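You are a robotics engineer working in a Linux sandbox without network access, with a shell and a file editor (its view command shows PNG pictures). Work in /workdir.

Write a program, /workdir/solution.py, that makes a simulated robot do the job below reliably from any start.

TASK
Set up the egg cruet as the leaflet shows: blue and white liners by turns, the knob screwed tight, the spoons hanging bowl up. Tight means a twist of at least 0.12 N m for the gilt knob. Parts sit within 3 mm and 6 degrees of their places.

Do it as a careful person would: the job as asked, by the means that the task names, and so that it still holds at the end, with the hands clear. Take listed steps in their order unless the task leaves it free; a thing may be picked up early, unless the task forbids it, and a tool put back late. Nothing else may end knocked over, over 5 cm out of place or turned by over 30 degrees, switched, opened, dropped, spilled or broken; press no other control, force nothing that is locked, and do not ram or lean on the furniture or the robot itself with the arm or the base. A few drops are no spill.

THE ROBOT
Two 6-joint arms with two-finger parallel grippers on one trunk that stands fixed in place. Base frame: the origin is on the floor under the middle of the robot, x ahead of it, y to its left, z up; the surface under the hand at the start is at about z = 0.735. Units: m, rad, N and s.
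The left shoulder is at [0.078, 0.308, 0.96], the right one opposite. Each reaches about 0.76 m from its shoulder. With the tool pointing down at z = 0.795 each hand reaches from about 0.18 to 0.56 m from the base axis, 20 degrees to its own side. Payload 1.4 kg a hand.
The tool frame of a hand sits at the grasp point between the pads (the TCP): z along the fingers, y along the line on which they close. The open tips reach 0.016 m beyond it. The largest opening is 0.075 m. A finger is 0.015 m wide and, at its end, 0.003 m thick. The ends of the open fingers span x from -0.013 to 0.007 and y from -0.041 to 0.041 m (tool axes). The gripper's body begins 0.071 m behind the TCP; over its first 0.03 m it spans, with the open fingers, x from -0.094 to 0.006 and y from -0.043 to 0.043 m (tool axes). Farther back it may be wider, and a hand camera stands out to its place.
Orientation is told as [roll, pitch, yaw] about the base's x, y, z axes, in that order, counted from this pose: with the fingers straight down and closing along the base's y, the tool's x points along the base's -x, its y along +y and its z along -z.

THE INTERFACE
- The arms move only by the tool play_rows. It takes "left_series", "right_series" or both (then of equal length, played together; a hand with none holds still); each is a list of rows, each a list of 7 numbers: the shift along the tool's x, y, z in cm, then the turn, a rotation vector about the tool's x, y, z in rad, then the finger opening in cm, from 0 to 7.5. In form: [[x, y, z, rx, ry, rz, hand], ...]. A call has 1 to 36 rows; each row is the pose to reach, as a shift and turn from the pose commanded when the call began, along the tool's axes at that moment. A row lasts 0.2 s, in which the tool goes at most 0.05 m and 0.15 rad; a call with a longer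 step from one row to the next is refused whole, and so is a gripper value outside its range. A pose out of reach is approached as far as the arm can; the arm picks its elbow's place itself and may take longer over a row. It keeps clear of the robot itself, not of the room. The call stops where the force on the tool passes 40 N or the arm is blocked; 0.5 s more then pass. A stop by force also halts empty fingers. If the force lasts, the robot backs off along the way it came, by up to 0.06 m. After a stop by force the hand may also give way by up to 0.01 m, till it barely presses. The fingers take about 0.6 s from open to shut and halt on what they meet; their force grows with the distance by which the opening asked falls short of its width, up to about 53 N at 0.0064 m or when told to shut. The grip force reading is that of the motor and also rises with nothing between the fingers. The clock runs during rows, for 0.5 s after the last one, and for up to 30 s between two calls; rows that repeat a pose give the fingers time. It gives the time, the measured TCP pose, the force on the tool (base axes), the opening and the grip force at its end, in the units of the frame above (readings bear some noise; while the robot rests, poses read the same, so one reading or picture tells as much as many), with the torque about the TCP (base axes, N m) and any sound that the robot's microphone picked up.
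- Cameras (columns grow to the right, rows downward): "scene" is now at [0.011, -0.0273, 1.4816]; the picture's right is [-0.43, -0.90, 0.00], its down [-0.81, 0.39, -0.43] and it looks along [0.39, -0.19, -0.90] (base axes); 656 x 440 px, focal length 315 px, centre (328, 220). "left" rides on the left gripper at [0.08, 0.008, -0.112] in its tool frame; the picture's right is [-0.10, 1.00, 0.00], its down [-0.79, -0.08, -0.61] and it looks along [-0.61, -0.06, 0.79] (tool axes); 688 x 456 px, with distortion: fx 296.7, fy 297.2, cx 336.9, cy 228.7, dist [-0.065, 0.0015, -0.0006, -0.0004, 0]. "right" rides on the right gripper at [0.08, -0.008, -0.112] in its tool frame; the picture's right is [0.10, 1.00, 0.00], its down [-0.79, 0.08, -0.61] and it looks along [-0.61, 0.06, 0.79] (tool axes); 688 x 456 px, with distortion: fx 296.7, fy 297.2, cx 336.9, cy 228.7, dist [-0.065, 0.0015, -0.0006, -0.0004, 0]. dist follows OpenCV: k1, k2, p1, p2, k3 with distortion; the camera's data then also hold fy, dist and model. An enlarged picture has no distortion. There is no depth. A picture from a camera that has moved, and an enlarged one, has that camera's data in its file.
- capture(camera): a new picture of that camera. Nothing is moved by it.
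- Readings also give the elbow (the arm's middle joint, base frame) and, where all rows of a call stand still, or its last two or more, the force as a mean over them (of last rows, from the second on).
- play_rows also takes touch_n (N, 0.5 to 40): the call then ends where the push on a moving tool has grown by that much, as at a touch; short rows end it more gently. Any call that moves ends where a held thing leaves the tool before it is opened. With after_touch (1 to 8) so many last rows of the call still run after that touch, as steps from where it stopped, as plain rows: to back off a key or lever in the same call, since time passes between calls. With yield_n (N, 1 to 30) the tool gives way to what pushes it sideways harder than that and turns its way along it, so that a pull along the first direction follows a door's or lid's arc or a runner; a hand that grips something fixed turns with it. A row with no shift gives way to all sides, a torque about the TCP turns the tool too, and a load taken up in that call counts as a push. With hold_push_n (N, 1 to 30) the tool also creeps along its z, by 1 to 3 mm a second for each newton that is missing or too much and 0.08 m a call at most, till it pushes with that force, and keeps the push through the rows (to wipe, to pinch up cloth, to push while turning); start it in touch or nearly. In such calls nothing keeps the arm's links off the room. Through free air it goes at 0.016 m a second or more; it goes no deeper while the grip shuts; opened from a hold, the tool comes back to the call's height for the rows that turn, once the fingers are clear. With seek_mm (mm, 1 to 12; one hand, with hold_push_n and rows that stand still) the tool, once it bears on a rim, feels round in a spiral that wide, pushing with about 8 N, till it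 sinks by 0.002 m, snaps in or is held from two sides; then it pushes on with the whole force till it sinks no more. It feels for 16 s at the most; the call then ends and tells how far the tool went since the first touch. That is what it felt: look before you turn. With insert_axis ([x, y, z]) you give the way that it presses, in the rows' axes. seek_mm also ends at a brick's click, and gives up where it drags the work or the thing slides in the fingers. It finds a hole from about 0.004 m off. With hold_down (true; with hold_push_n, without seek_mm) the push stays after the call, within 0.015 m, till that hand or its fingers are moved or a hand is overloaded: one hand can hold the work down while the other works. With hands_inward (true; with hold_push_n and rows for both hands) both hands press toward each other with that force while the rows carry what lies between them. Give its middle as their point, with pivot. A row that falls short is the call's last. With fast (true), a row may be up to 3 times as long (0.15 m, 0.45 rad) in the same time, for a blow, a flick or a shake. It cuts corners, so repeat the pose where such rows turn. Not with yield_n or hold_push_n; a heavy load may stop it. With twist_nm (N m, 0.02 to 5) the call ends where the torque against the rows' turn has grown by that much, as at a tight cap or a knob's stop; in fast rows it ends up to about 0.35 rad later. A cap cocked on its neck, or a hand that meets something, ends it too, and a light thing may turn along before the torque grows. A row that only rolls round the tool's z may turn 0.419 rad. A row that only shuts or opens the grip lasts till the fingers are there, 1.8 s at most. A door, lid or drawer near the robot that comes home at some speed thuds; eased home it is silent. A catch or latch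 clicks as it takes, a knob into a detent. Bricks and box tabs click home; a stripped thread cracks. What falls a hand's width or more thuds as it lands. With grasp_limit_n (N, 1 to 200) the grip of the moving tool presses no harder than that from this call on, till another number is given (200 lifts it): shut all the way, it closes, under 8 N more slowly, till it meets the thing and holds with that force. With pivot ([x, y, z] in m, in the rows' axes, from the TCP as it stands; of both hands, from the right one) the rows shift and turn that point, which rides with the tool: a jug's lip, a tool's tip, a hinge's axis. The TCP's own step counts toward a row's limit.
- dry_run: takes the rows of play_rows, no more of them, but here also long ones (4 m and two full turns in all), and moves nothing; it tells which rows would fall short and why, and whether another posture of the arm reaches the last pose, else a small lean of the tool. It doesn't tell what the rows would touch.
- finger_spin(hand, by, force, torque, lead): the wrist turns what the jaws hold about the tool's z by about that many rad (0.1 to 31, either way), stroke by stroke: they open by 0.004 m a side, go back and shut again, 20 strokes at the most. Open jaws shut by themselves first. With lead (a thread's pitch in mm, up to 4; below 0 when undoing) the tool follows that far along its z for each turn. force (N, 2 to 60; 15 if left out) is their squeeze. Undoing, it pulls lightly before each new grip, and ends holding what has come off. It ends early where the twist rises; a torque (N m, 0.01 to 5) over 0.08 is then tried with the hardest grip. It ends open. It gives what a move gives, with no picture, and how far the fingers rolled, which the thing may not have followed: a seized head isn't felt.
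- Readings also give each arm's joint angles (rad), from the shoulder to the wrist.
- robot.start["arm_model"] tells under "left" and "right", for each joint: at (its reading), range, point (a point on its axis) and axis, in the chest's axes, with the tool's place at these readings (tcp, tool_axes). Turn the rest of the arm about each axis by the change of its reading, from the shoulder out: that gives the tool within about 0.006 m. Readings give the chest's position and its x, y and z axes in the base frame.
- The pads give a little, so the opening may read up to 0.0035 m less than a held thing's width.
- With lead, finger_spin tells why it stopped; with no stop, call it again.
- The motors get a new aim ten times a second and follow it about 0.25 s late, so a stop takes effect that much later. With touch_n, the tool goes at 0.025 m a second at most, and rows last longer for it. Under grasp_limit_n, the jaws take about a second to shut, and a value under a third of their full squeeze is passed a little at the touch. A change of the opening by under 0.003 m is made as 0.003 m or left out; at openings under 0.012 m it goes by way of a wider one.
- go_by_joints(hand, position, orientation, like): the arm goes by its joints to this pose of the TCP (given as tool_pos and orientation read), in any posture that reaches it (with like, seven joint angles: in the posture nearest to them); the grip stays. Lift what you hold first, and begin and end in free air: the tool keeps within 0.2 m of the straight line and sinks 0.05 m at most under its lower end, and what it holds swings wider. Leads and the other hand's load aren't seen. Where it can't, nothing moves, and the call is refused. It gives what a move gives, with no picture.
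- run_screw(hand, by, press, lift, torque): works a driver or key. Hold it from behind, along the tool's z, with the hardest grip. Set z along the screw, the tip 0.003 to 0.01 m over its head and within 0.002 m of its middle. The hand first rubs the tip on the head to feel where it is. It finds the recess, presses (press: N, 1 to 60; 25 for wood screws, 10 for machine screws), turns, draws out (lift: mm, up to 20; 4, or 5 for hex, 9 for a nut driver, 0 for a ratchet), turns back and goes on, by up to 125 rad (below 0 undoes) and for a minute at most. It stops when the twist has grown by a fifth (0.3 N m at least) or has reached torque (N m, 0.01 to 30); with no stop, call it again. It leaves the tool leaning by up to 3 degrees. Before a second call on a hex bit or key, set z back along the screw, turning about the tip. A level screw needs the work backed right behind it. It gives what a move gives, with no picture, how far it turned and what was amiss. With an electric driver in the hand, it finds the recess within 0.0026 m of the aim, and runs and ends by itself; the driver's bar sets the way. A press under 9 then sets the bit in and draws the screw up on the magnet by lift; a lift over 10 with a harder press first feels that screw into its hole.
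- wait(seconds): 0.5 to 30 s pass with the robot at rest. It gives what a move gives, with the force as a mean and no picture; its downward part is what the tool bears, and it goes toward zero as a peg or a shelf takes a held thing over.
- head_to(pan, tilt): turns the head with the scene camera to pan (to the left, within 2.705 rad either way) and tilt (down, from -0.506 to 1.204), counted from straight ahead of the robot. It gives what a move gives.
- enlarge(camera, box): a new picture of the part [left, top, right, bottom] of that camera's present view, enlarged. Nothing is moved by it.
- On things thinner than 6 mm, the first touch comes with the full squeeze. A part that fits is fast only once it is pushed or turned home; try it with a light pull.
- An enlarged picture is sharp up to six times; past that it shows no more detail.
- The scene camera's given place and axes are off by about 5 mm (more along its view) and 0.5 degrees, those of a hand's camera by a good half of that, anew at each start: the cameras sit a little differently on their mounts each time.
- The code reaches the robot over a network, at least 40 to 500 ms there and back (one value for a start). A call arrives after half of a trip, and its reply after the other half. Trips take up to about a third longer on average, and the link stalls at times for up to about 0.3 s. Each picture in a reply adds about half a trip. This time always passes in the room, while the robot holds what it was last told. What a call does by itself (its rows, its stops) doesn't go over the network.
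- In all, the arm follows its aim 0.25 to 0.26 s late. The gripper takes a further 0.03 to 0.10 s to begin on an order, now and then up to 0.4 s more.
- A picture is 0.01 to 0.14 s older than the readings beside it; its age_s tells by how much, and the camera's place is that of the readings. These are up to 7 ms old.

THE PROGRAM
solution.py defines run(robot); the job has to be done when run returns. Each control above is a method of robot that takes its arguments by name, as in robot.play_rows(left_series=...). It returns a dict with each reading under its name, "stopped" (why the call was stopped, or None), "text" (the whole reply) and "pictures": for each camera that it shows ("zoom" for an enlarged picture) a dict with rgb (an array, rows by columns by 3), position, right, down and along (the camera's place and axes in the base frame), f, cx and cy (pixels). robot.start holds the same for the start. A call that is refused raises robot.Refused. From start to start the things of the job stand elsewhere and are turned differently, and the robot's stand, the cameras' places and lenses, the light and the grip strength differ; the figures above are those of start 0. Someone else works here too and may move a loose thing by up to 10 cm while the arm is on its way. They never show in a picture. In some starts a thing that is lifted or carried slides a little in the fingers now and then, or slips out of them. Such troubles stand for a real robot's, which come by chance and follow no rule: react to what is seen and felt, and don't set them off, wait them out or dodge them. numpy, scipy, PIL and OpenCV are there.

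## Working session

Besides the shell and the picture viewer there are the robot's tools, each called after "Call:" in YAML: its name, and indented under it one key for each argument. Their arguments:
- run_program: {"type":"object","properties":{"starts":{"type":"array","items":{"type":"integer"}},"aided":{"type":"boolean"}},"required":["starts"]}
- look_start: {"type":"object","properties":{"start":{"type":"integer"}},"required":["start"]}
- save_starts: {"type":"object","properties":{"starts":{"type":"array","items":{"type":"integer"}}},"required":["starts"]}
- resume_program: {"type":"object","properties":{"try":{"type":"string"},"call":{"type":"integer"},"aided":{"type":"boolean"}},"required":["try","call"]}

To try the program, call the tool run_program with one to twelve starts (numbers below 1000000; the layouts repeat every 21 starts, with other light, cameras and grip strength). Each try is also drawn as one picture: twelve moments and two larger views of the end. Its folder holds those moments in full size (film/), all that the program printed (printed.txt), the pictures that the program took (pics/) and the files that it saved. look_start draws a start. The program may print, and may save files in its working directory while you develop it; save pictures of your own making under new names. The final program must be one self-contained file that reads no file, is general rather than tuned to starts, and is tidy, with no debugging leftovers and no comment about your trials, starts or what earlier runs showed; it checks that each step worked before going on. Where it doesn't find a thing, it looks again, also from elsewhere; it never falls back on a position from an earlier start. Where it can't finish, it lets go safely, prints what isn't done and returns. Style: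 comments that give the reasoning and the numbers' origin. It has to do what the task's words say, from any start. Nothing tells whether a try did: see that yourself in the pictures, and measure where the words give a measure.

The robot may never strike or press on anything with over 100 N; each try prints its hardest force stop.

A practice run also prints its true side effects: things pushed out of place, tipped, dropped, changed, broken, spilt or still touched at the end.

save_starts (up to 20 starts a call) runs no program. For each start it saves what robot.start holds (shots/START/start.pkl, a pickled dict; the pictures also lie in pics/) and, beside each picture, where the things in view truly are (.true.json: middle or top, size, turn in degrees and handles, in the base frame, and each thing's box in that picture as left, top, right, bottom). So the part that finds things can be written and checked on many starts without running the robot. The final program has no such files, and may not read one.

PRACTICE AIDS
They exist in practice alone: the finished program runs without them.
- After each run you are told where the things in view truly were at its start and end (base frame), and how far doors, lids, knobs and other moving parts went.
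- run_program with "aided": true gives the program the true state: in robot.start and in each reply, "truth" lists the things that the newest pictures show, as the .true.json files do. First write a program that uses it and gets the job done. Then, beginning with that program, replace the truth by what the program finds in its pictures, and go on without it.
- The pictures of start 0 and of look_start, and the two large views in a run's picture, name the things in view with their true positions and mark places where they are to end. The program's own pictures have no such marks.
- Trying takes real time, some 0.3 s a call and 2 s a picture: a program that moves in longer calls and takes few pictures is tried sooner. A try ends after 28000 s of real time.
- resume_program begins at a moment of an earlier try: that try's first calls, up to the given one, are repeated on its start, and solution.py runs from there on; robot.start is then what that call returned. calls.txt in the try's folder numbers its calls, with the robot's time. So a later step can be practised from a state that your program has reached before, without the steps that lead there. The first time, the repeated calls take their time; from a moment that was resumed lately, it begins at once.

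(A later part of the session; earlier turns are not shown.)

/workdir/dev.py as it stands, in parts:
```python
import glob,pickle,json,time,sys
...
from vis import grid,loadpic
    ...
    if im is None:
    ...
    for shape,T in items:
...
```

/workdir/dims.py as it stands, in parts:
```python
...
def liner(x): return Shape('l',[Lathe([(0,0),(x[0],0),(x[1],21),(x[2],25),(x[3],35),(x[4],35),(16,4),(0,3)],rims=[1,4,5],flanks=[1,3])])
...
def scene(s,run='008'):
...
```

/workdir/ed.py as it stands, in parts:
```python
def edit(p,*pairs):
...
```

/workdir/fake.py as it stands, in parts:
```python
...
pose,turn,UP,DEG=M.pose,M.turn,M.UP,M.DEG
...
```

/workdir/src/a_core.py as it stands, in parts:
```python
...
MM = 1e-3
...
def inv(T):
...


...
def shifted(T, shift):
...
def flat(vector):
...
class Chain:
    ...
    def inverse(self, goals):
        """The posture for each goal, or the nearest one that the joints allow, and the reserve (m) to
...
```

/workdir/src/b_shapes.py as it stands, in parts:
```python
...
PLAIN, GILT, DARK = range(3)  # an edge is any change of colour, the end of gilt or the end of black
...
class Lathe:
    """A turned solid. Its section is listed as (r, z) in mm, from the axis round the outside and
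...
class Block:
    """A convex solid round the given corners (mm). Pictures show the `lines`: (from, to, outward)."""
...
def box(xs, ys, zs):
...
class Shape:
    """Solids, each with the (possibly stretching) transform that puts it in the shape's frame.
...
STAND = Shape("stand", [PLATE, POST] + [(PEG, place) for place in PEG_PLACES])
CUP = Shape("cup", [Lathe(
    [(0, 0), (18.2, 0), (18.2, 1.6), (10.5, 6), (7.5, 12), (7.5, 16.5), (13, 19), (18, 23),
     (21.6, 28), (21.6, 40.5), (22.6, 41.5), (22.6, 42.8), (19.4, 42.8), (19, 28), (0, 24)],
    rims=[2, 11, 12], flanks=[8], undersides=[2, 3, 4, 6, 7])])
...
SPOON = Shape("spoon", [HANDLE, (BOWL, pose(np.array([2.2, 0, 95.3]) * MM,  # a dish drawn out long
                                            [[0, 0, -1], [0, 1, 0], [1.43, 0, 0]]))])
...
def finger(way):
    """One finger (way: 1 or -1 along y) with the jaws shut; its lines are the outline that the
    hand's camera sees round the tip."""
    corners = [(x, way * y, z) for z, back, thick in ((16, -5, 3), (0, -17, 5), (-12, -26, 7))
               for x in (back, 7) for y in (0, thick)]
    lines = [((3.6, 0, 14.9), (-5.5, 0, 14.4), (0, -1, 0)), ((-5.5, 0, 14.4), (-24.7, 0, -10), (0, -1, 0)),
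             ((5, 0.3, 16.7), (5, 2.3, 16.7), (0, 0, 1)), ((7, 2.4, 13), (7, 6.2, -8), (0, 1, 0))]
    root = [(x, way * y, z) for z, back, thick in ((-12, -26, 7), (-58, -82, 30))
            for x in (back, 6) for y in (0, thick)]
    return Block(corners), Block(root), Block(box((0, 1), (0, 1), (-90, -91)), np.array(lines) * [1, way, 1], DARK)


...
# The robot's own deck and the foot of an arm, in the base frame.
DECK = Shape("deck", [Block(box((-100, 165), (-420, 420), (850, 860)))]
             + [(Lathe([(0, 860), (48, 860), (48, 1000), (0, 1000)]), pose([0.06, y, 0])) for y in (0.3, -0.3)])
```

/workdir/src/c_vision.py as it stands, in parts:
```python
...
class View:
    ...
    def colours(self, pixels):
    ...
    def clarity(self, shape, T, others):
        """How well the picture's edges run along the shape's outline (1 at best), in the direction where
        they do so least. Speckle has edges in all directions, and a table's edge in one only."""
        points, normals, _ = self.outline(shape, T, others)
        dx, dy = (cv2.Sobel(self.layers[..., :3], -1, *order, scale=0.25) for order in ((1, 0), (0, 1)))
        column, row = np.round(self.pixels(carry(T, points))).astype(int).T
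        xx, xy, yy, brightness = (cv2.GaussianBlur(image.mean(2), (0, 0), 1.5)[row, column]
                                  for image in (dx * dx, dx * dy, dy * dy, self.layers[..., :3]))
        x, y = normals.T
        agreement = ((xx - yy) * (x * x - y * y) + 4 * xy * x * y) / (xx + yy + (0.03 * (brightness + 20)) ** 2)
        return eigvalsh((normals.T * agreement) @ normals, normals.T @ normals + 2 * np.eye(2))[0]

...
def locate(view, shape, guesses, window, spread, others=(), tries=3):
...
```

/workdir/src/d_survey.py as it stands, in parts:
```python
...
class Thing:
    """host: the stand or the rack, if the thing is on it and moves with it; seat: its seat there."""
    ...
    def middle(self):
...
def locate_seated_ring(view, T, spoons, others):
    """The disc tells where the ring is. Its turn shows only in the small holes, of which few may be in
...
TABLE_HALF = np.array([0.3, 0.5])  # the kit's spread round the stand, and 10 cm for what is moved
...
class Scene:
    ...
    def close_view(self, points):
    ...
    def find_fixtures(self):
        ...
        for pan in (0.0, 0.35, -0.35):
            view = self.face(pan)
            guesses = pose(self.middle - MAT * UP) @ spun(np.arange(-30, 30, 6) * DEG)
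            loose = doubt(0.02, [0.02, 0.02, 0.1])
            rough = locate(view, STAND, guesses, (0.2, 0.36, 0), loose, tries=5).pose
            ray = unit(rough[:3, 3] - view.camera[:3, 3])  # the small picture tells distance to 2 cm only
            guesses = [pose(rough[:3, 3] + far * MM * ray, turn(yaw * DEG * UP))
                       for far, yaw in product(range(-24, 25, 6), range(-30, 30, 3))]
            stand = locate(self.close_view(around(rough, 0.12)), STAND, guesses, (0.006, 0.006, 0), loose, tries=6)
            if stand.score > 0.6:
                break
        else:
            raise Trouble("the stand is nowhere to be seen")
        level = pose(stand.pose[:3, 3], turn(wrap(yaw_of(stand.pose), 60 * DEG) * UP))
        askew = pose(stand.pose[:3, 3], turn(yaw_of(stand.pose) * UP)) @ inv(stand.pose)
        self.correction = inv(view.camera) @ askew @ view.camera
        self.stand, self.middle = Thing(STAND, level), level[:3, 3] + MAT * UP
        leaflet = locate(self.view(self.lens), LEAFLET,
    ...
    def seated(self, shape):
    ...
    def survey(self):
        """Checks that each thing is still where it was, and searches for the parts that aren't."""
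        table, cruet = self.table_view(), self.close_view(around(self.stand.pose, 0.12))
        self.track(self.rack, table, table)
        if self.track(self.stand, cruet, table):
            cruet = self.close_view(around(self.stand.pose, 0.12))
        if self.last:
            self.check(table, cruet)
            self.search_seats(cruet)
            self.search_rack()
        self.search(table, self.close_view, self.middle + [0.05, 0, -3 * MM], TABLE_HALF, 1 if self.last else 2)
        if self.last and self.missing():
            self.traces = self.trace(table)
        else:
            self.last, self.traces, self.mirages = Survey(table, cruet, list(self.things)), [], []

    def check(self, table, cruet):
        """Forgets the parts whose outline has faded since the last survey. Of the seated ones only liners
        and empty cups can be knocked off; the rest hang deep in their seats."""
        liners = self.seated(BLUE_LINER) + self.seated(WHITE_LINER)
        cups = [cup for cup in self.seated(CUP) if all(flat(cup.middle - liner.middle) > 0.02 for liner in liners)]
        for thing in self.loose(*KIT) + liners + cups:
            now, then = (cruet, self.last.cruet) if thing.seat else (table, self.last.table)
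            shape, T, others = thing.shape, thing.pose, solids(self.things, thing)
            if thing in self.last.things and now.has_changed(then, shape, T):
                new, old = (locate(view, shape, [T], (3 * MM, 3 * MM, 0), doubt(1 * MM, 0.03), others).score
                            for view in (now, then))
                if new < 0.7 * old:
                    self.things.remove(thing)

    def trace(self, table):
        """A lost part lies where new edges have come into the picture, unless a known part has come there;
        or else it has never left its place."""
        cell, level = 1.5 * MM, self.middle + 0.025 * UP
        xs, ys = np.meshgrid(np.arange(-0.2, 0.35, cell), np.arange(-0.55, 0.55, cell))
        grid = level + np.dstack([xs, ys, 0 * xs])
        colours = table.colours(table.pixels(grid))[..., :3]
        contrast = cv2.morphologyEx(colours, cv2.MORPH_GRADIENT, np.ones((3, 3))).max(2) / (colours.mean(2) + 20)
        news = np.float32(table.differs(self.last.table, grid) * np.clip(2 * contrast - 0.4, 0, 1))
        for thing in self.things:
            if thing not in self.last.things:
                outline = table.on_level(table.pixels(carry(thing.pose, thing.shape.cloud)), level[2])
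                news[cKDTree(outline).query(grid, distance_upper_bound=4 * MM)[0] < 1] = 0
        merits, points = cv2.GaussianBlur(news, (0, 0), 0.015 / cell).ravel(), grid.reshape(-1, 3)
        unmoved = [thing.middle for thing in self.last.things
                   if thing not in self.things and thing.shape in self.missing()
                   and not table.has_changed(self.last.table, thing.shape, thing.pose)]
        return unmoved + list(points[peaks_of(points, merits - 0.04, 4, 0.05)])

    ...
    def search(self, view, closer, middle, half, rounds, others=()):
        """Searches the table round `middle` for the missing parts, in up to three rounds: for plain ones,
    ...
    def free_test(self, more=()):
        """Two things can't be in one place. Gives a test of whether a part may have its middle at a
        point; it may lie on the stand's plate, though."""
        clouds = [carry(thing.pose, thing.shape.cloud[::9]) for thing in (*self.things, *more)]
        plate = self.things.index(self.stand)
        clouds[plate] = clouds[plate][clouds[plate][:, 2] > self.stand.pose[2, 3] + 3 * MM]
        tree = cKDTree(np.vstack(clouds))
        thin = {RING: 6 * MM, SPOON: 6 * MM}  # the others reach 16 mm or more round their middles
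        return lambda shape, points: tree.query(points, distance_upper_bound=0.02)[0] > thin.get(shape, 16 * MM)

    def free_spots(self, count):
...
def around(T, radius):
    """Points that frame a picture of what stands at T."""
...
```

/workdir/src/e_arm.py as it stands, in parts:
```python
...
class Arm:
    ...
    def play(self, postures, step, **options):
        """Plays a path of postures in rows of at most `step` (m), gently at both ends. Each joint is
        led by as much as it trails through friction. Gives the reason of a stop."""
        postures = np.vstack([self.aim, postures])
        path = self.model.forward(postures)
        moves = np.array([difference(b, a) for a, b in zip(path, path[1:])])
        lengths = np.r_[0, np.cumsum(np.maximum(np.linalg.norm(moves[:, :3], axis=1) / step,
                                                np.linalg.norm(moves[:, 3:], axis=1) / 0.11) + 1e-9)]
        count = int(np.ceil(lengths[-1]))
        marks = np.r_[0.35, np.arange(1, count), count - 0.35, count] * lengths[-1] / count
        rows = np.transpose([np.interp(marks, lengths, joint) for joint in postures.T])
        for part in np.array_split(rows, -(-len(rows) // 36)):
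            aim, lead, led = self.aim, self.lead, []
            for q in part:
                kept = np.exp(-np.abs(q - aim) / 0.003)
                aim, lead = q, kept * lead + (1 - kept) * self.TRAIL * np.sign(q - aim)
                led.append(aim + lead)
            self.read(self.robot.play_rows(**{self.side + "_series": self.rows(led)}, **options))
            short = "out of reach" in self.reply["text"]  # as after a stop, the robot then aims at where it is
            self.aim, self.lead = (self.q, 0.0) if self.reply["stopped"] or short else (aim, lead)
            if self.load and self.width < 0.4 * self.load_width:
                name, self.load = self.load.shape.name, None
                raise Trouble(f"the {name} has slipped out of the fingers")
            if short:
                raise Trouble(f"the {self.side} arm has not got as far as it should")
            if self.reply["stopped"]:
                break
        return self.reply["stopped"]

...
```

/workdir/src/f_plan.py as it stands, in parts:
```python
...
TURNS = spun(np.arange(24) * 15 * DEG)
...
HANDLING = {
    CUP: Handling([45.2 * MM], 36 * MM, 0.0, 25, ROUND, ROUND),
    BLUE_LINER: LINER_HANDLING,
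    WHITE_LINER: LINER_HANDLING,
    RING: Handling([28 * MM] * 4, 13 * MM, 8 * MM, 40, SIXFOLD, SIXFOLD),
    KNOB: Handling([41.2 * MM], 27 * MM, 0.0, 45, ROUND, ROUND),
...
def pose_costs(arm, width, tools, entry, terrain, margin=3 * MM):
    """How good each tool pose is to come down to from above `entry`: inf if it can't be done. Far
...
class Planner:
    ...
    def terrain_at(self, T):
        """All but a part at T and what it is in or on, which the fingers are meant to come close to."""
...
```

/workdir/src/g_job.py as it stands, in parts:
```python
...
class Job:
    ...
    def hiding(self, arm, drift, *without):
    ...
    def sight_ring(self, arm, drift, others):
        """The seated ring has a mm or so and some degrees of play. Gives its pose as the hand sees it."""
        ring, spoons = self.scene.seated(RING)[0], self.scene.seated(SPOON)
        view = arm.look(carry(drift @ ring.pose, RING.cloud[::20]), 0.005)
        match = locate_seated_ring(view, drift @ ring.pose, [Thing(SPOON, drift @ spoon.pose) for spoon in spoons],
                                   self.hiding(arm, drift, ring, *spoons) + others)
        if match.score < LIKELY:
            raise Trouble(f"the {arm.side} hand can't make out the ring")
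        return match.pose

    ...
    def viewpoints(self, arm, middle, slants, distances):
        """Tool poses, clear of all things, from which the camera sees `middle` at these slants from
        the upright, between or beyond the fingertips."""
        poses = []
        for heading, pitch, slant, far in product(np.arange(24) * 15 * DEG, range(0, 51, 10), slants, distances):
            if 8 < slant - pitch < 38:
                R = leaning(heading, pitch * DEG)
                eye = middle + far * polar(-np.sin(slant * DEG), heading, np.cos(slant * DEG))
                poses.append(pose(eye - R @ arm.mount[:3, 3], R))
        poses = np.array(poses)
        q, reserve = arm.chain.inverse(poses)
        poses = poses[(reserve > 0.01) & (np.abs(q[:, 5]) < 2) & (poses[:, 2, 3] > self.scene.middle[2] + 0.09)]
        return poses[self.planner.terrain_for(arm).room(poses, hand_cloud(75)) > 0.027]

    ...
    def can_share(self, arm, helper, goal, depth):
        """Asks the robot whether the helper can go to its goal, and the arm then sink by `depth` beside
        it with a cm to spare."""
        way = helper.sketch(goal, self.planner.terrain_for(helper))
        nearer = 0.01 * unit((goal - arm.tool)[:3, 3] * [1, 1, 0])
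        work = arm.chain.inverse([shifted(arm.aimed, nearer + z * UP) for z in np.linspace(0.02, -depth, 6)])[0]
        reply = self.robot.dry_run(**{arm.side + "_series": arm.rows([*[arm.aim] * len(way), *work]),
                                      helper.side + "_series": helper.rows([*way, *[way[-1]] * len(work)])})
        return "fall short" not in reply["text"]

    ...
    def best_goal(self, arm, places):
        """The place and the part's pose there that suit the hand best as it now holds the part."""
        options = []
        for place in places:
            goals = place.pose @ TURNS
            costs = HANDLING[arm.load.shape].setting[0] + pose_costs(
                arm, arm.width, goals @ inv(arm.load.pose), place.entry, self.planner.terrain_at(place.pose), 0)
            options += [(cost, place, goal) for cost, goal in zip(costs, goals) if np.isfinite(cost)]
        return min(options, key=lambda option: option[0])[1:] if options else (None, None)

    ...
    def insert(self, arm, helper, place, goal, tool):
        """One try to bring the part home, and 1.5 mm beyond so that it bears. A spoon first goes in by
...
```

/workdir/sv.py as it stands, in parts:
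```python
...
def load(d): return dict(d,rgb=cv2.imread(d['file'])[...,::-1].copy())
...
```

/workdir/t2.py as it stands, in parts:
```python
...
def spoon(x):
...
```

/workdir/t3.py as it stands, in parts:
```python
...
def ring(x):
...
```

```bash
cd /workdir; export OMP_NUM_THREADS=1 OPENBLAS_NUM_THREADS=1; cat fake.py; grep -E "TAKE|NOTE|SURVEY" /tmp/fake*/log.txt log.txt 2>/dev/null | tail -22 | cut -c1-200
```

```text
"""Kinematic stand-in for the robot: exercises planning and travel without pictures."""
import sys,os,types
os.chdir('/tmp')
src=open('/workdir/solution.py').read()
M=types.ModuleType('sol'); exec(compile(src,'/workdir/solution.py','exec'),M.__dict__)
os.chdir('/workdir')
import numpy as np,pickle,json,glob
from scipy.spatial.transform import Rotation
from vis import *
pose,turn,UP,DEG=M.pose,M.turn,M.UP,M.DEG
def layout(s,scene):
    tr=json.load(open(glob.glob(f'shots/{s}/pics/*scene.true.json')[0]))['things']
    for f in glob.glob(f'shots/{s}/pics/*.true.json'):
        for t in json.load(open(f))['things']:
            if not any(np.allclose(t['centre'],u['centre']) for u in tr): tr.append(t)
    try: tr=pickle.load(open(f'runs/008_start{s}/log.pkl','rb'))[0]['truth']
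    except: pass
    sp=min([t['centre'] for t in tr if t['name']=='egg spoon'],key=lambda c:c[1]); S=pose([sp[0]-0.129,sp[1]-0.11,0.759])
    scene.stand=M.Thing(M.STAND,S); scene.rack=M.Thing(M.RACK,pose([sp[0],sp[1]+0.125,0.743])); scene.middle=S[:3,3]+M.MAT*UP
    scene.things+=[scene.stand,scene.rack]+[M.Thing(M.SPOON,scene.rack.pose@p,scene.rack) for p in M.SLOT_PLACES]
    for t in tr:
        sh={'silver':M.CUP,'blue':M.BLUE_LINER,'white':M.WHITE_LINER,'spoon':M.RING}.get(t['name'].split()[0])
        if sh: scene.things.append(M.Thing(sh,pose([*t['centre'][:2],t['foot_top_z'][0]+(0.005 if t['tilt'] else 0)],turn((t['yaw']+30)*DEG*UP))))
    scene.things.append(M.Thing(M.KNOB,M.shifted(M.resting(M.KNOB,np.pi/2,s*50*DEG),scene.middle+[0.2,-0.12,0])))
    for sh,n in scene.missing().items():
        for _ in range(n): scene.things.append(M.Thing(sh,pose(scene.free_spots(1)[0])))
class Fake:
    class Refused(Exception): pass
    def __init__(s,k):
        s.start=pickle.load(open(f'shots/{k}/start.pkl','rb')); s.state={a:b for a,b in s.start.items() if a!='pictures'}; s.state.update(stopped=None,text='')
        s.T={h:pose(s.start[h+'_tool_pos'],rpy2R(s.start[h+'_orientation'])) for h in ('left','right')}; s.width=0.045; s.rows=0; s.strokes=0
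    def play_rows(s,**k):
        for h in ('left','right'):
            if h+'_series' in k:
                rows=np.array(k[h+'_series']); assert len(rows)<=36 and rows[:,6].max()<=7.5 and rows[:,6].min()>=0
                full=np.vstack([np.zeros(7),rows]); s.rows+=len(rows)
                assert np.linalg.norm(np.diff(full[:,:3],axis=0),axis=1).max()<=5,'step'
                r=Rotation.from_rotvec(full[:,3:6]); assert (r[:-1].inv()*r[1:]).magnitude().max()<=0.15,'turn'
                s.T[h]=s.T[h]@pose(rows[-1,:3]/100,turn(rows[-1,3:6]))
                s.state[h+'_tool_pos']=s.T[h][:3,3].copy(); s.state[h+'_orientation']=Rotation.from_matrix(s.T[h][:3,:3]@R0).as_euler('xyz')
                s.state[h+'_grip_width']=rows[-1,6]/100 if rows[-1,6]>0 else s.width
        s.strokes=s.strokes+('twist_nm' in k)
        return dict(s.state,stopped='twist' if 'twist_nm' in k and s.strokes>3 else None)
    def wait(s,**k): return dict(s.state,left_torque=[0,0,.3],right_torque=[0,0,.3])
    def __getattr__(s,n): return lambda **k: dict(s.state)
class FV:
    def __init__(s,c): s.camera=c
    def scan(s,shape,T,shifts,*a): return -np.linalg.norm(shifts,axis=1)
def go(k):
    r=Fake(k); M._STATE['firm']=0.9
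    M.locate=lambda view,shape,guesses,window,spread,others=(),tries=3: M.Match(guesses[len(guesses)//2],0.9,spread*0.01)
    M.fit=lambda sights,shape,T,reach,expected,spread: M.Match(T,0.9,spread*0.01)
    M.fit_across=lambda a,b,shape,T,spread: M.Match(T,0.9,spread*0.01); M.locate_resting=lambda *a,**k: M.Match(np.eye(4),0,None)
    M.locate_all_round=lambda sights,shape,g: M.Match(g[0],0.9,None); M.locate_seated_ring=lambda view,T,sp,ot: M.Match(T,0.9,None); M.has_colour=lambda *a: True
    M.locate_on_post=lambda view,T,ot: M.Match(M.shifted(T,-0.001*UP*(r.strokes>0)),0.9,None)
    M.Arm.look=lambda s,*a,**k: FV(s.tool@s.mount)
    M.Scene.find_fixtures=lambda s:layout(k,s); M.Scene.survey=lambda s:None
    take,put=M.Job.take,M.Job.put_down
    def tk(s,plan,*a,**k):
        r.width=M.HANDLING[plan.thing.shape].widths[0]
        if plan.thing.shape is M.SPOON and abs(plan.grip[0,1])>0.7: r.width=0.0044
        return take(s,plan,*a,**k)
    def pd(s,arm,places=()):
        sh=arm.load.shape; put(s,arm,places); s.scene.things.append(M.Thing(sh,places[0].pose))
    M.Job.take,M.Job.put_down=tk,pd; M.run(r); M.Job.take,M.Job.put_down=take,put
    return r
if __name__=='__main__':
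    for k in sys.argv[1:]: print(k,go(int(k)).rows)
```

```bash
cd /workdir; export OMP_NUM_THREADS=1 OPENBLAS_NUM_THREADS=1; python feas.py 2 $(seq 0 19); grep -E "TAKE|NOTE" /tmp/log.txt | tail -14 | cut -c1-170; ls -d runs/*_start5; grep -h "TAKE ring" runs/02[5-9]_start5/log.txt | head
```

```text
0 [ 0.37 -0.2 ] | r+5/0.1 1s
1 [ 0.42 -0.  ] | r+15/0.1 0s
2 [ 0.42 -0.15] | r+10/0.1 0s
3 [ 0.37 -0.05] | r+10/0.1 0s
4 [ 0.42 -0.2 ] | r+35/0.3 0s
5 [ 0.42 -0.15] | r+25/0.2 0s
6 [ 0.37 -0.05] | r+15/0.1 0s
7 [ 0.42 -0.15] | r+30/0.2 0s
8 [ 0.37 -0.05] | r+5/0.1 0s
9 [ 0.37 -0.05] | r+10/0.1 0s
10 [ 0.42 -0.05] | r+25/0.2 0s
11 [ 0.42 -0.1 ] | r+25/0.2 0s
12 [ 0.32 -0.15] | r+10/0.1 0s
13 [ 0.42 -0.05] | r+10/0.1 0s
14 [ 0.47 -0.1 ] | r+25/0.2 0s
15 [ 0.42 -0.05] | r+20/0.2 0s
16 [ 0.42 -0.15] | r+15/0.1 0s
17 [ 0.37 -0.  ] | r+10/0.1 0s
18 [ 0.37 -0.  ] | r+15/0.1 0s
19 [ 0.42 -0.  ] | r+30/0.3 0s
[169    14] TAKE white liner right cost 0.11 [ 479. -480.  743.] t0.0 y49 turn -75 pitch 15 -> [ 352.5 -192.   783. ] t0.0 y0 seat
[188    15] TAKE blue liner left cost 0.22 [477. 170. 743.] t0.0 y64 turn -60 pitch 25 -> [ 352.5 -114.   783. ] t0.0 y0 seat
[207    16] TAKE white liner right cost 0.16 [ 415. -297.  743.] t0.0 y126 turn 135 pitch 0 -> [ 487.5 -192.   783. ] t0.0 y0 seat
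[226    17] TAKE blue liner right cost 0.45 [495.  -7. 743.] t0.0 y71 turn -75 pitch 30 -> [ 487.5 -114.   783. ] t0.0 y0 seat
[245    19] NOTE Trying again: no hand can bring the ring to its place.
[245    19] NOTE Trying again: no hand can bring the ring to its place.
[245    20] NOTE Trying again: no hand can bring the ring to its place.
[245    20] NOTE Trying again: no hand can bring the ring to its place.
[245    21] NOTE Trying again: no hand can bring the ring to its place.
[245    21] NOTE Trying again: no hand can bring the ring to its place.
[245    22] NOTE Trying again: no hand can bring the ring to its place.
[245    22] NOTE Not finished: no hand can bring the ring to its place.
[245    22] NOTE Not in place: 1 x ring, 1 x knob, 6 x spoon
[245    22] NOTE The knob is not screwed tight.
runs/008_start5
runs/025_start5
[336   471] TAKE ring right cost 0.15 [ 611.6 -249.4  737.7] t0.0 y22 turn 0 pitch 20 -> [ 425.5 -146.   834.1] t0.0 y0 seat
```

```bash
cd /workdir; export OMP_NUM_THREADS=1 OPENBLAS_NUM_THREADS=1; cat > /tmp/e5.py <<'E'
import sys; sys.path.insert(0,'/workdir')
from ed import *
edit('src/b_shapes.py',
('''    return Block(corners), Block(root), Block(box((0, 1), (0, 1), (-90, -91)), np.array(lines) * [1, way, 1], DARK)
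''','''    speck = box((0, 1), (0, 1), (-90, -91))  # out of sight, so that nothing hides the lines
    return Block(corners), Block(root), Block(speck, np.array(lines) * [1, way, 1], DARK)
'''),
('''DECK = Shape("deck", [Block(box((-100, 165), (-420, 420), (850, 860)))]
             + [(Lathe([(0, 860), (48, 860), (48, 1000), (0, 1000)]), pose([0.06, y, 0])) for y in (0.3, -0.3)])''',
'''ARM_FOOT = Lathe([(0, 860), (48, 860), (48, 1000), (0, 1000)])
DECK = Shape("deck", [Block(box((-100, 165), (-420, 420), (850, 860)))]
             + [(ARM_FOOT, pose([0.06, y, 0])) for y in (0.3, -0.3)])'''))
edit('src/c_vision.py',('''        agreement = ((xx - yy) * (x * x - y * y) + 4 * xy * x * y) / (xx + yy + (0.03 * (brightness + 20)) ** 2)
''','''        grain = 0.03 * (brightness + 20)
        agreement = ((xx - yy) * (x * x - y * y) + 4 * xy * x * y) / (xx + yy + grain ** 2)
'''))
edit('src/d_survey.py',
('''            stand = locate(self.close_view(around(rough, 0.12)), STAND, guesses, (0.006, 0.006, 0), loose, tries=6)
''','''            closer = self.close_view(around(rough, 0.12))
            stand = locate(closer, STAND, guesses, (0.006, 0.006, 0), loose, tries=6)
'''),
('''        self.search(table, self.close_view, self.middle + [0.05, 0, -3 * MM], TABLE_HALF, 1 if self.last else 2)
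''','''        rounds = 1 if self.last else 2  # later on, traces show a faint part sooner than a second round
        self.search(table, self.close_view, self.middle + [0.05, 0, -3 * MM], TABLE_HALF, rounds)
'''),
('''        cups = [cup for cup in self.seated(CUP) if all(flat(cup.middle - liner.middle) > 0.02 for liner in liners)]
''','''        cups = [cup for cup in self.seated(CUP)
                if all(flat(cup.middle - liner.middle) > 0.02 for liner in liners)]
'''),
('''        contrast = cv2.morphologyEx(colours, cv2.MORPH_GRADIENT, np.ones((3, 3))).max(2) / (colours.mean(2) + 20)
''','''        contrast = cv2.morphologyEx(colours, cv2.MORPH_GRADIENT, np.ones((3, 3))).max(2)
        contrast /= colours.mean(2) + 20
'''),
('''        return lambda shape, points: tree.query(points, distance_upper_bound=0.02)[0] > thin.get(shape, 16 * MM)
''','''        return lambda shape, at: tree.query(at, distance_upper_bound=0.02)[0] > thin.get(shape, 16 * MM)
'''))
edit('src/e_arm.py',('''            short = "out of reach" in self.reply["text"]  # as after a stop, the robot then aims at where it is
            self.aim''','''            short = "out of reach" in self.reply["text"]
            # After a stop or a row that has fallen short, the robot aims at where it is.
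            self.aim'''))
edit('src/g_job.py',
('''        match = locate_seated_ring(view, drift @ ring.pose, [Thing(SPOON, drift @ spoon.pose) for spoon in spoons],
                                   self.hiding(arm, drift, ring, *spoons) + others)
''','''        hiding = self.hiding(arm, drift, ring, *spoons) + others
        spoons = [Thing(SPOON, drift @ spoon.pose) for spoon in spoons]
        match = locate_seated_ring(view, drift @ ring.pose, spoons, hiding)
'''),
('''        poses = []
        for heading, pitch, slant, far in product(np.arange(24) * 15 * DEG, range(0, 51, 10), slants, distances):
''','''        poses, headings = [], np.arange(24) * 15 * DEG
        for heading, pitch, slant, far in product(headings, range(0, 51, 10), slants, distances):
'''),
('''        poses = poses[(reserve > 0.01) & (np.abs(q[:, 5]) < 2) & (poses[:, 2, 3] > self.scene.middle[2] + 0.09)]
''','''        high = poses[:, 2, 3] > self.scene.middle[2] + 0.09
        poses = poses[high & (reserve > 0.01) & (np.abs(q[:, 5]) < 2)]
'''),
('''        work = arm.chain.inverse([shifted(arm.aimed, nearer + z * UP) for z in np.linspace(0.02, -depth, 6)])[0]
''','''        heights = np.linspace(0.02, -depth, 6)
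        work = arm.chain.inverse([shifted(arm.aimed, nearer + z * UP) for z in heights])[0]
'''),
('''            goals = place.pose @ TURNS
            costs = HANDLING[arm.load.shape].setting[0] + pose_costs(
                arm, arm.width, goals @ inv(arm.load.pose), place.entry, self.planner.terrain_at(place.pose), 0)
''','''            goals, terrain = place.pose @ TURNS, self.planner.terrain_at(place.pose)
            costs = pose_costs(arm, arm.width, goals @ inv(arm.load.pose), place.entry, terrain, 0)
            costs += HANDLING[arm.load.shape].setting[0]
'''))
E
python /tmp/e5.py; grep -nE '^.{111,}$' src/[a-x]_*.py | cut -c1-140; ./mk.sh; timeout 550 python fake.py 3 2>&1 | tail -5; python emu.py 025 029_start1 2>&1 | tail -8 | cut -c1-200
```

```text
2315 solution.py
The cruet is set up.
3 4576
025_start2 22s 29 pics knob [array([ 639., -429.,  750.])]
025_start5 21s 22 pics knob [array([ 574., -483.,  743.])]
029_start10 21s 22 pics knob [array([ 536., -373.,  761.])]
029_start11 16s 22 pics knob [array([ 508., -425.,  753.])]
029_start13 17s 22 pics knob [array([ 553., -393.,  751.])]
029_start16 16s 19 pics knob [array([ 690., -479.,  749.])]
029_start17 16s 21 pics knob [array([ 452., -303.,  751.])]
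029_start19 16s 20 pics knob [array([ 545., -335.,  769.])]
```

Call:
run_program:
  starts: [21,22,23,26,27,35]

```text
start 21: the program ran to its end; ended at 1881 s after 1026 calls; force stops 0; side effects: none; picture: runs/032_start21/film.png
truly, at the start (base frame, m): silver egg cup middle [0.579, 0.005, 0.756], turned 98.0 degrees; blue china liner middle [0.391, -0.053, 0.76], turned -50.0 degrees; silver egg cup middle [0.221, -0.368, 0.76], turned 91.0 degrees; white china liner middle [0.439, 0.046, 0.76], turned 31.0 degrees; silver egg cup middle [0.292, 0.008, 0.764], turned 151.0 degrees; blue china liner middle [0.413, 0.122, 0.76], turned -49.0 degrees; silver egg cup middle [0.316, -0.451, 0.764], turned 89.0 degrees; white china liner middle [0.31, -0.351, 0.76], turned -82.0 degrees; silver egg cup middle [0.277, 0.1, 0.764], turned -38.0 degrees; blue china liner middle [0.38, -0.465, 0.76], turned -89.0 degrees; silver egg cup middle [0.25, -0.496, 0.764], turned -165.0 degrees; white china liner middle [0.375, -0.537, 0.76], turned -90.0 degrees; spoon ring middle [0.516, -0.397, 0.752], turned -136.0 degrees; egg spoon middle [0.499, -0.093, 0.798], turned -90.0 degrees; egg spoon middle [0.499, -0.043, 0.798], turned -90.0 degrees; egg spoon middle [0.499, 0.007, 0.798], turned -90.0 degrees
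truly, at the end (base frame, m): silver egg cup middle [0.372, -0.125, 0.78], turned 9.0 degrees; blue china liner middle [0.44, -0.166, 0.8], turned -155.0 degrees; silver egg cup middle [0.304, -0.242, 0.78], turned -15.0 degrees; white china liner middle [0.371, -0.124, 0.8], turned -31.0 degrees; silver egg cup middle [0.439, -0.165, 0.78], turned 76.0 degrees; blue china liner middle [0.305, -0.164, 0.8], turned -107.0 degrees; silver egg cup middle [0.439, -0.243, 0.78], turned 58.0 degrees; white china liner middle [0.305, -0.243, 0.8], turned -115.0 degrees; silver egg cup middle [0.304, -0.165, 0.78], turned 3.0 degrees; blue china liner middle [0.372, -0.281, 0.8], turned -60.0 degrees; silver egg cup middle [0.371, -0.281, 0.78], turned 150.0 degrees; white china liner middle [0.439, -0.244, 0.8], turned -46.0 degrees; spoon ring middle [0.371, -0.203, 0.852], turned -87.0 degrees; egg spoon middle [0.411, -0.2, 0.832], turned 92.0 degrees; egg spoon middle [0.394, -0.237, 0.832], turned 124.0 degrees; egg spoon middle [0.354, -0.24, 0.832], turned -23.0 degrees
Trying again: the knob does not go onto its seat.
Trying again: the knob is held so that it can't be brought to its place.
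Trying again: the knob is held so that it can't be brought to its place.
Trying again: the spoon does not sit as it should.
Trying again: the spoon does not go onto its seat.
The cruet is set up.

start 22: the program ran to its end; ended at 1610 s after 840 calls; force stops 0; side effects: none; picture: runs/032_start22/film.png
truly, at the start (base frame, m): silver egg cup middle [0.499, 0.264, 0.764], turned 17.0 degrees; blue china liner middle [0.455, 0.177, 0.76], turned 12.0 degrees; silver egg cup middle [0.316, -0.187, 0.764], turned 43.0 degrees; white china liner middle [0.425, 0.249, 0.76], turned -90.0 degrees; silver egg cup middle [0.603, 0.118, 0.764], turned -69.0 degrees; blue china liner middle [0.357, 0.391, 0.76], turned 97.0 degrees; silver egg cup middle [0.641, -0.045, 0.756], turned 52.0 degrees; white china liner middle [0.425, -0.173, 0.76], turned -90.0 degrees; silver egg cup middle [0.349, 0.267, 0.764], turned -25.0 degrees; blue china liner middle [0.379, -0.266, 0.76], turned 120.0 degrees; silver egg cup middle [0.269, -0.264, 0.76], turned 1.0 degrees; white china liner middle [0.463, -0.311, 0.76], turned -6.0 degrees; spoon ring middle [0.535, -0.213, 0.752], turned -90.0 degrees; egg spoon middle [0.549, 0.107, 0.798], turned -90.0 degrees; egg spoon middle [0.549, 0.157, 0.798], turned -90.0 degrees; egg spoon middle [0.549, 0.207, 0.798], turned -90.0 degrees
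truly, at the end (base frame, m): silver egg cup middle [0.353, 0.036, 0.78], turned -29.0 degrees; blue china liner middle [0.49, 0.036, 0.8], turned -2.0 degrees; silver egg cup middle [0.353, -0.041, 0.78], turned 163.0 degrees; white china liner middle [0.421, 0.074, 0.8], turned -2.0 degrees; silver egg cup middle [0.489, 0.036, 0.78], turned -70.0 degrees; blue china liner middle [0.354, 0.036, 0.8], turned 46.0 degrees; silver egg cup middle [0.489, -0.043, 0.78], turned 111.0 degrees; white china liner middle [0.354, -0.042, 0.8], turned 15.0 degrees; silver egg cup middle [0.421, 0.074, 0.78], turned 34.0 degrees; blue china liner middle [0.421, -0.081, 0.8], turned -151.0 degrees; silver egg cup middle [0.421, -0.081, 0.78], turned -43.0 degrees; white china liner middle [0.489, -0.043, 0.8], turned -6.0 degrees; spoon ring middle [0.421, -0.003, 0.852], turned -91.0 degrees; egg spoon middle [0.382, -0.004, 0.832], turned -94.0 degrees; egg spoon middle [0.401, -0.038, 0.832], turned -37.0 degrees; egg spoon middle [0.44, -0.04, 0.832], turned -63.0 degrees
The cruet is set up.

start 23: the program ran to its end; ended at 1592 s after 786 calls; force stops 0; side effects: none; picture: runs/032_start23/film.png
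truly, at the start (base frame, m): silver egg cup middle [0.335, 0.017, 0.764], turned -90.0 degrees; blue china liner middle [0.491, 0.006, 0.76], turned 106.0 degrees; silver egg cup middle [0.644, -0.242, 0.756], turned -23.0 degrees; white china liner middle [0.498, 0.109, 0.76], turned 8.0 degrees; silver egg cup middle [0.356, 0.134, 0.764], turned 100.0 degrees; blue china liner middle [0.384, 0.23, 0.76], turned 19.0 degrees; silver egg cup middle [0.333, -0.325, 0.764], turned 83.0 degrees; white china liner middle [0.396, -0.323, 0.76], turned -91.0 degrees; silver egg cup middle [0.408, -0.003, 0.764], turned -58.0 degrees; blue china liner middle [0.404, -0.387, 0.76], turned 21.0 degrees; silver egg cup middle [0.335, -0.487, 0.764], turned -90.0 degrees; white china liner middle [0.425, -0.487, 0.76], turned -90.0 degrees; spoon ring middle [0.535, -0.363, 0.752], turned -90.0 degrees; egg spoon middle [0.549, -0.043, 0.798], turned -90.0 degrees; egg spoon middle [0.549, 0.007, 0.798], turned -90.0 degrees; egg spoon middle [0.549, 0.057, 0.798], turned -90.0 degrees
truly, at the end (base frame, m): silver egg cup middle [0.353, -0.114, 0.78], turned -136.0 degrees; blue china liner middle [0.487, -0.115, 0.8], turned 120.0 degrees; silver egg cup middle [0.352, -0.193, 0.78], turned 8.0 degrees; white china liner middle [0.42, -0.075, 0.8], turned -83.0 degrees; silver egg cup middle [0.487, -0.114, 0.78], turned 55.0 degrees; blue china liner middle [0.353, -0.114, 0.8], turned 3.0 degrees; silver egg cup middle [0.488, -0.193, 0.78], turned 83.0 degrees; white china liner middle [0.352, -0.192, 0.8], turned -16.0 degrees; silver egg cup middle [0.421, -0.074, 0.78], turned -104.0 degrees; blue china liner middle [0.42, -0.232, 0.8], turned 80.0 degrees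; silver egg cup middle [0.42, -0.232, 0.78], turned -106.0 degrees; white china liner middle [0.487, -0.193, 0.8], turned -61.0 degrees; spoon ring middle [0.42, -0.153, 0.852], turned -87.0 degrees; egg spoon middle [0.46, -0.15, 0.832], turned -177.0 degrees; egg spoon middle [0.441, -0.186, 0.832], turned -85.0 degrees; egg spoon middle [0.439, -0.117, 0.832], turned 155.0 degrees
The cruet is set up.

start 26: the program ran to its end; ended at 1612 s after 852 calls; force stops 0; side effects: none; picture: runs/032_start26/film.png
truly, at the start (base frame, m): silver egg cup middle [0.306, 0.206, 0.764], turned 75.0 degrees; blue china liner middle [0.495, -0.007, 0.76], turned 41.0 degrees; silver egg cup middle [0.511, -0.388, 0.764], turned 160.0 degrees; white china liner middle [0.414, 0.088, 0.76], turned -72.0 degrees; silver egg cup middle [0.399, 0.156, 0.764], turned 173.0 degrees; blue china liner middle [0.477, 0.17, 0.76], turned 34.0 degrees; silver egg cup middle [0.363, -0.453, 0.764], turned 160.0 degrees; white china liner middle [0.415, -0.297, 0.76], turned 96.0 degrees; silver egg cup middle [0.492, 0.082, 0.764], turned -26.0 degrees; blue china liner middle [0.434, -0.374, 0.76], turned -122.0 degrees; silver egg cup middle [0.64, -0.419, 0.756], turned 10.0 degrees; white china liner middle [0.479, -0.48, 0.76], turned 19.0 degrees; spoon ring middle [0.608, -0.259, 0.752], turned -68.0 degrees; egg spoon middle [0.549, -0.043, 0.798], turned -90.0 degrees; egg spoon middle [0.549, 0.007, 0.798], turned -90.0 degrees; egg spoon middle [0.549, 0.057, 0.798], turned -90.0 degrees
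truly, at the end (base frame, m): silver egg cup middle [0.488, -0.114, 0.78], turned 14.0 degrees; blue china liner middle [0.488, -0.115, 0.8], turned 41.0 degrees; silver egg cup middle [0.488, -0.193, 0.78], turned 176.0 degrees; white china liner middle [0.422, -0.075, 0.8], turned -27.0 degrees; silver egg cup middle [0.353, -0.114, 0.78], turned 152.0 degrees; blue china liner middle [0.354, -0.114, 0.8], turned 4.0 degrees; silver egg cup middle [0.42, -0.231, 0.78], turned 130.0 degrees; white china liner middle [0.488, -0.192, 0.8], turned -174.0 degrees; silver egg cup middle [0.421, -0.076, 0.78], turned -116.0 degrees; blue china liner middle [0.421, -0.231, 0.8], turned -135.0 degrees; silver egg cup middle [0.353, -0.192, 0.78], turned 56.0 degrees; white china liner middle [0.353, -0.193, 0.8], turned 64.0 degrees; spoon ring middle [0.42, -0.153, 0.852], turned -89.0 degrees; egg spoon middle [0.46, -0.154, 0.832], turned -87.0 degrees; egg spoon middle [0.442, -0.188, 0.832], turned -91.0 degrees; egg spoon middle [0.441, -0.118, 0.832], turned 156.0 degrees
Trying again: the cup is not where it was.
The cruet is set up.

start 27: the program ran to its end; ended at 1601 s after 839 calls; force stops 0; side effects: none; picture: runs/032_start27/film.png
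truly, at the start (base frame, m): silver egg cup middle [0.437, 0.245, 0.764], turned 168.0 degrees; blue china liner middle [0.385, 0.139, 0.76], turned 169.0 degrees; silver egg cup middle [0.45, -0.239, 0.764], turned 127.0 degrees; white china liner middle [0.35, 0.218, 0.76], turned -91.0 degrees; silver egg cup middle [0.285, 0.199, 0.764], turned -90.0 degrees; blue china liner middle [0.446, 0.319, 0.76], turned -44.0 degrees; silver egg cup middle [0.257, -0.312, 0.764], turned 135.0 degrees; white china liner middle [0.353, -0.203, 0.76], turned 135.0 degrees; silver egg cup middle [0.3, 0.306, 0.764], turned -33.0 degrees; blue china liner middle [0.375, -0.305, 0.76], turned -90.0 degrees; silver egg cup middle [0.258, -0.385, 0.764], turned 79.0 degrees; white china liner middle [0.375, -0.387, 0.76], turned -90.0 degrees; spoon ring middle [0.553, -0.355, 0.752], turned 159.0 degrees; egg spoon middle [0.499, 0.057, 0.798], turned -90.0 degrees; egg spoon middle [0.499, 0.107, 0.798], turned -90.0 degrees; egg spoon middle [0.499, 0.157, 0.798], turned -90.0 degrees
truly, at the end (base frame, m): silver egg cup middle [0.303, -0.014, 0.78], turned 108.0 degrees; blue china liner middle [0.303, -0.014, 0.8], turned 123.0 degrees; silver egg cup middle [0.437, -0.014, 0.78], turned 97.0 degrees; white china liner middle [0.372, 0.025, 0.8], turned -31.0 degrees; silver egg cup middle [0.303, -0.092, 0.78], turned 166.0 degrees; blue china liner middle [0.437, -0.015, 0.8], turned -119.0 degrees; silver egg cup middle [0.437, -0.092, 0.78], turned 30.0 degrees; white china liner middle [0.438, -0.093, 0.8], turned -149.0 degrees; silver egg cup middle [0.371, 0.024, 0.78], turned 31.0 degrees; blue china liner middle [0.371, -0.131, 0.8], turned -165.0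 degrees; silver egg cup middle [0.37, -0.131, 0.78], turned 34.0 degrees; white china liner middle [0.303, -0.092, 0.8], turned -60.0 degrees; spoon ring middle [0.37, -0.053, 0.852], turned -149.0 degrees; egg spoon middle [0.391, -0.086, 0.832], turned -58.0 degrees; egg spoon middle [0.351, -0.09, 0.832], turned -30.0 degrees; egg spoon middle [0.331, -0.054, 0.832], turned -88.0 degrees
Trying again: the left hand was stopped on its way (stopped in row 4 (left hand): the held thing left the tool; the commanded pose is now the measured one).
Trying again: the cup is not where it was.
Trying again: the spoon does not sit as it should.
The cruet is set up.

start 35: the program ran to its end; ended at 1870 s after 852 calls; force stops 0; side effects: none; picture: runs/032_start35/film.png
truly, at the start (base frame, m): silver egg cup middle [0.385, 0.067, 0.764], turned -90.0 degrees; blue china liner middle [0.519, 0.094, 0.76], turned -52.0 degrees; silver egg cup middle [0.385, -0.273, 0.764], turned -90.0 degrees; white china liner middle [0.438, 0.161, 0.76], turned -131.0 degrees; silver egg cup middle [0.369, 0.128, 0.764], turned -93.0 degrees; blue china liner middle [0.552, 0.202, 0.76], turned -72.0 degrees; silver egg cup middle [0.385, -0.355, 0.764], turned -90.0 degrees; white china liner middle [0.52, -0.268, 0.76], turned 171.0 degrees; silver egg cup middle [0.372, 0.285, 0.764], turned -71.0 degrees; blue china liner middle [0.486, -0.35, 0.76], turned -60.0 degrees; silver egg cup middle [0.322, -0.437, 0.756], turned -107.0 degrees; white china liner middle [0.513, -0.422, 0.76], turned 150.0 degrees; spoon ring middle [0.623, -0.297, 0.752], turned 161.0 degrees; egg spoon middle [0.599, 0.007, 0.798], turned -90.0 degrees; egg spoon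 middle [0.599, 0.057, 0.798], turned -90.0 degrees; egg spoon middle [0.599, 0.107, 0.798], turned -90.0 degrees
truly, at the end (base frame, m): silver egg cup middle [0.471, -0.026, 0.78], turned -115.0 degrees; blue china liner middle [0.402, -0.064, 0.8], turned -66.0 degrees; silver egg cup middle [0.537, -0.143, 0.78], turned -91.0 degrees; white china liner middle [0.471, -0.026, 0.8], turned -162.0 degrees; silver egg cup middle [0.538, -0.064, 0.78], turned -124.0 degrees; blue china liner middle [0.539, -0.064, 0.8], turned -133.0 degrees; silver egg cup middle [0.47, -0.181, 0.78], turned -75.0 degrees; white china liner middle [0.538, -0.143, 0.8], turned -160.0 degrees; silver egg cup middle [0.403, -0.064, 0.78], turned -114.0 degrees; blue china liner middle [0.47, -0.182, 0.8], turned 0.0 degrees; silver egg cup middle [0.403, -0.141, 0.78], turned -18.0 degrees; white china liner middle [0.402, -0.142, 0.8], turned 179.0 degrees; spoon ring middle [0.47, -0.103, 0.852], turned -147.0 degrees; egg spoon middle [0.492, -0.136, 0.832], turned 3.0 degrees; egg spoon middle [0.489, -0.069, 0.832], turned -176.0 degrees; egg spoon middle [0.449, -0.07, 0.832], turned -147.0 degrees
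Trying again: the cup does not sit as it should.
Trying again: the cup is not where it was.
The cruet is set up.
```

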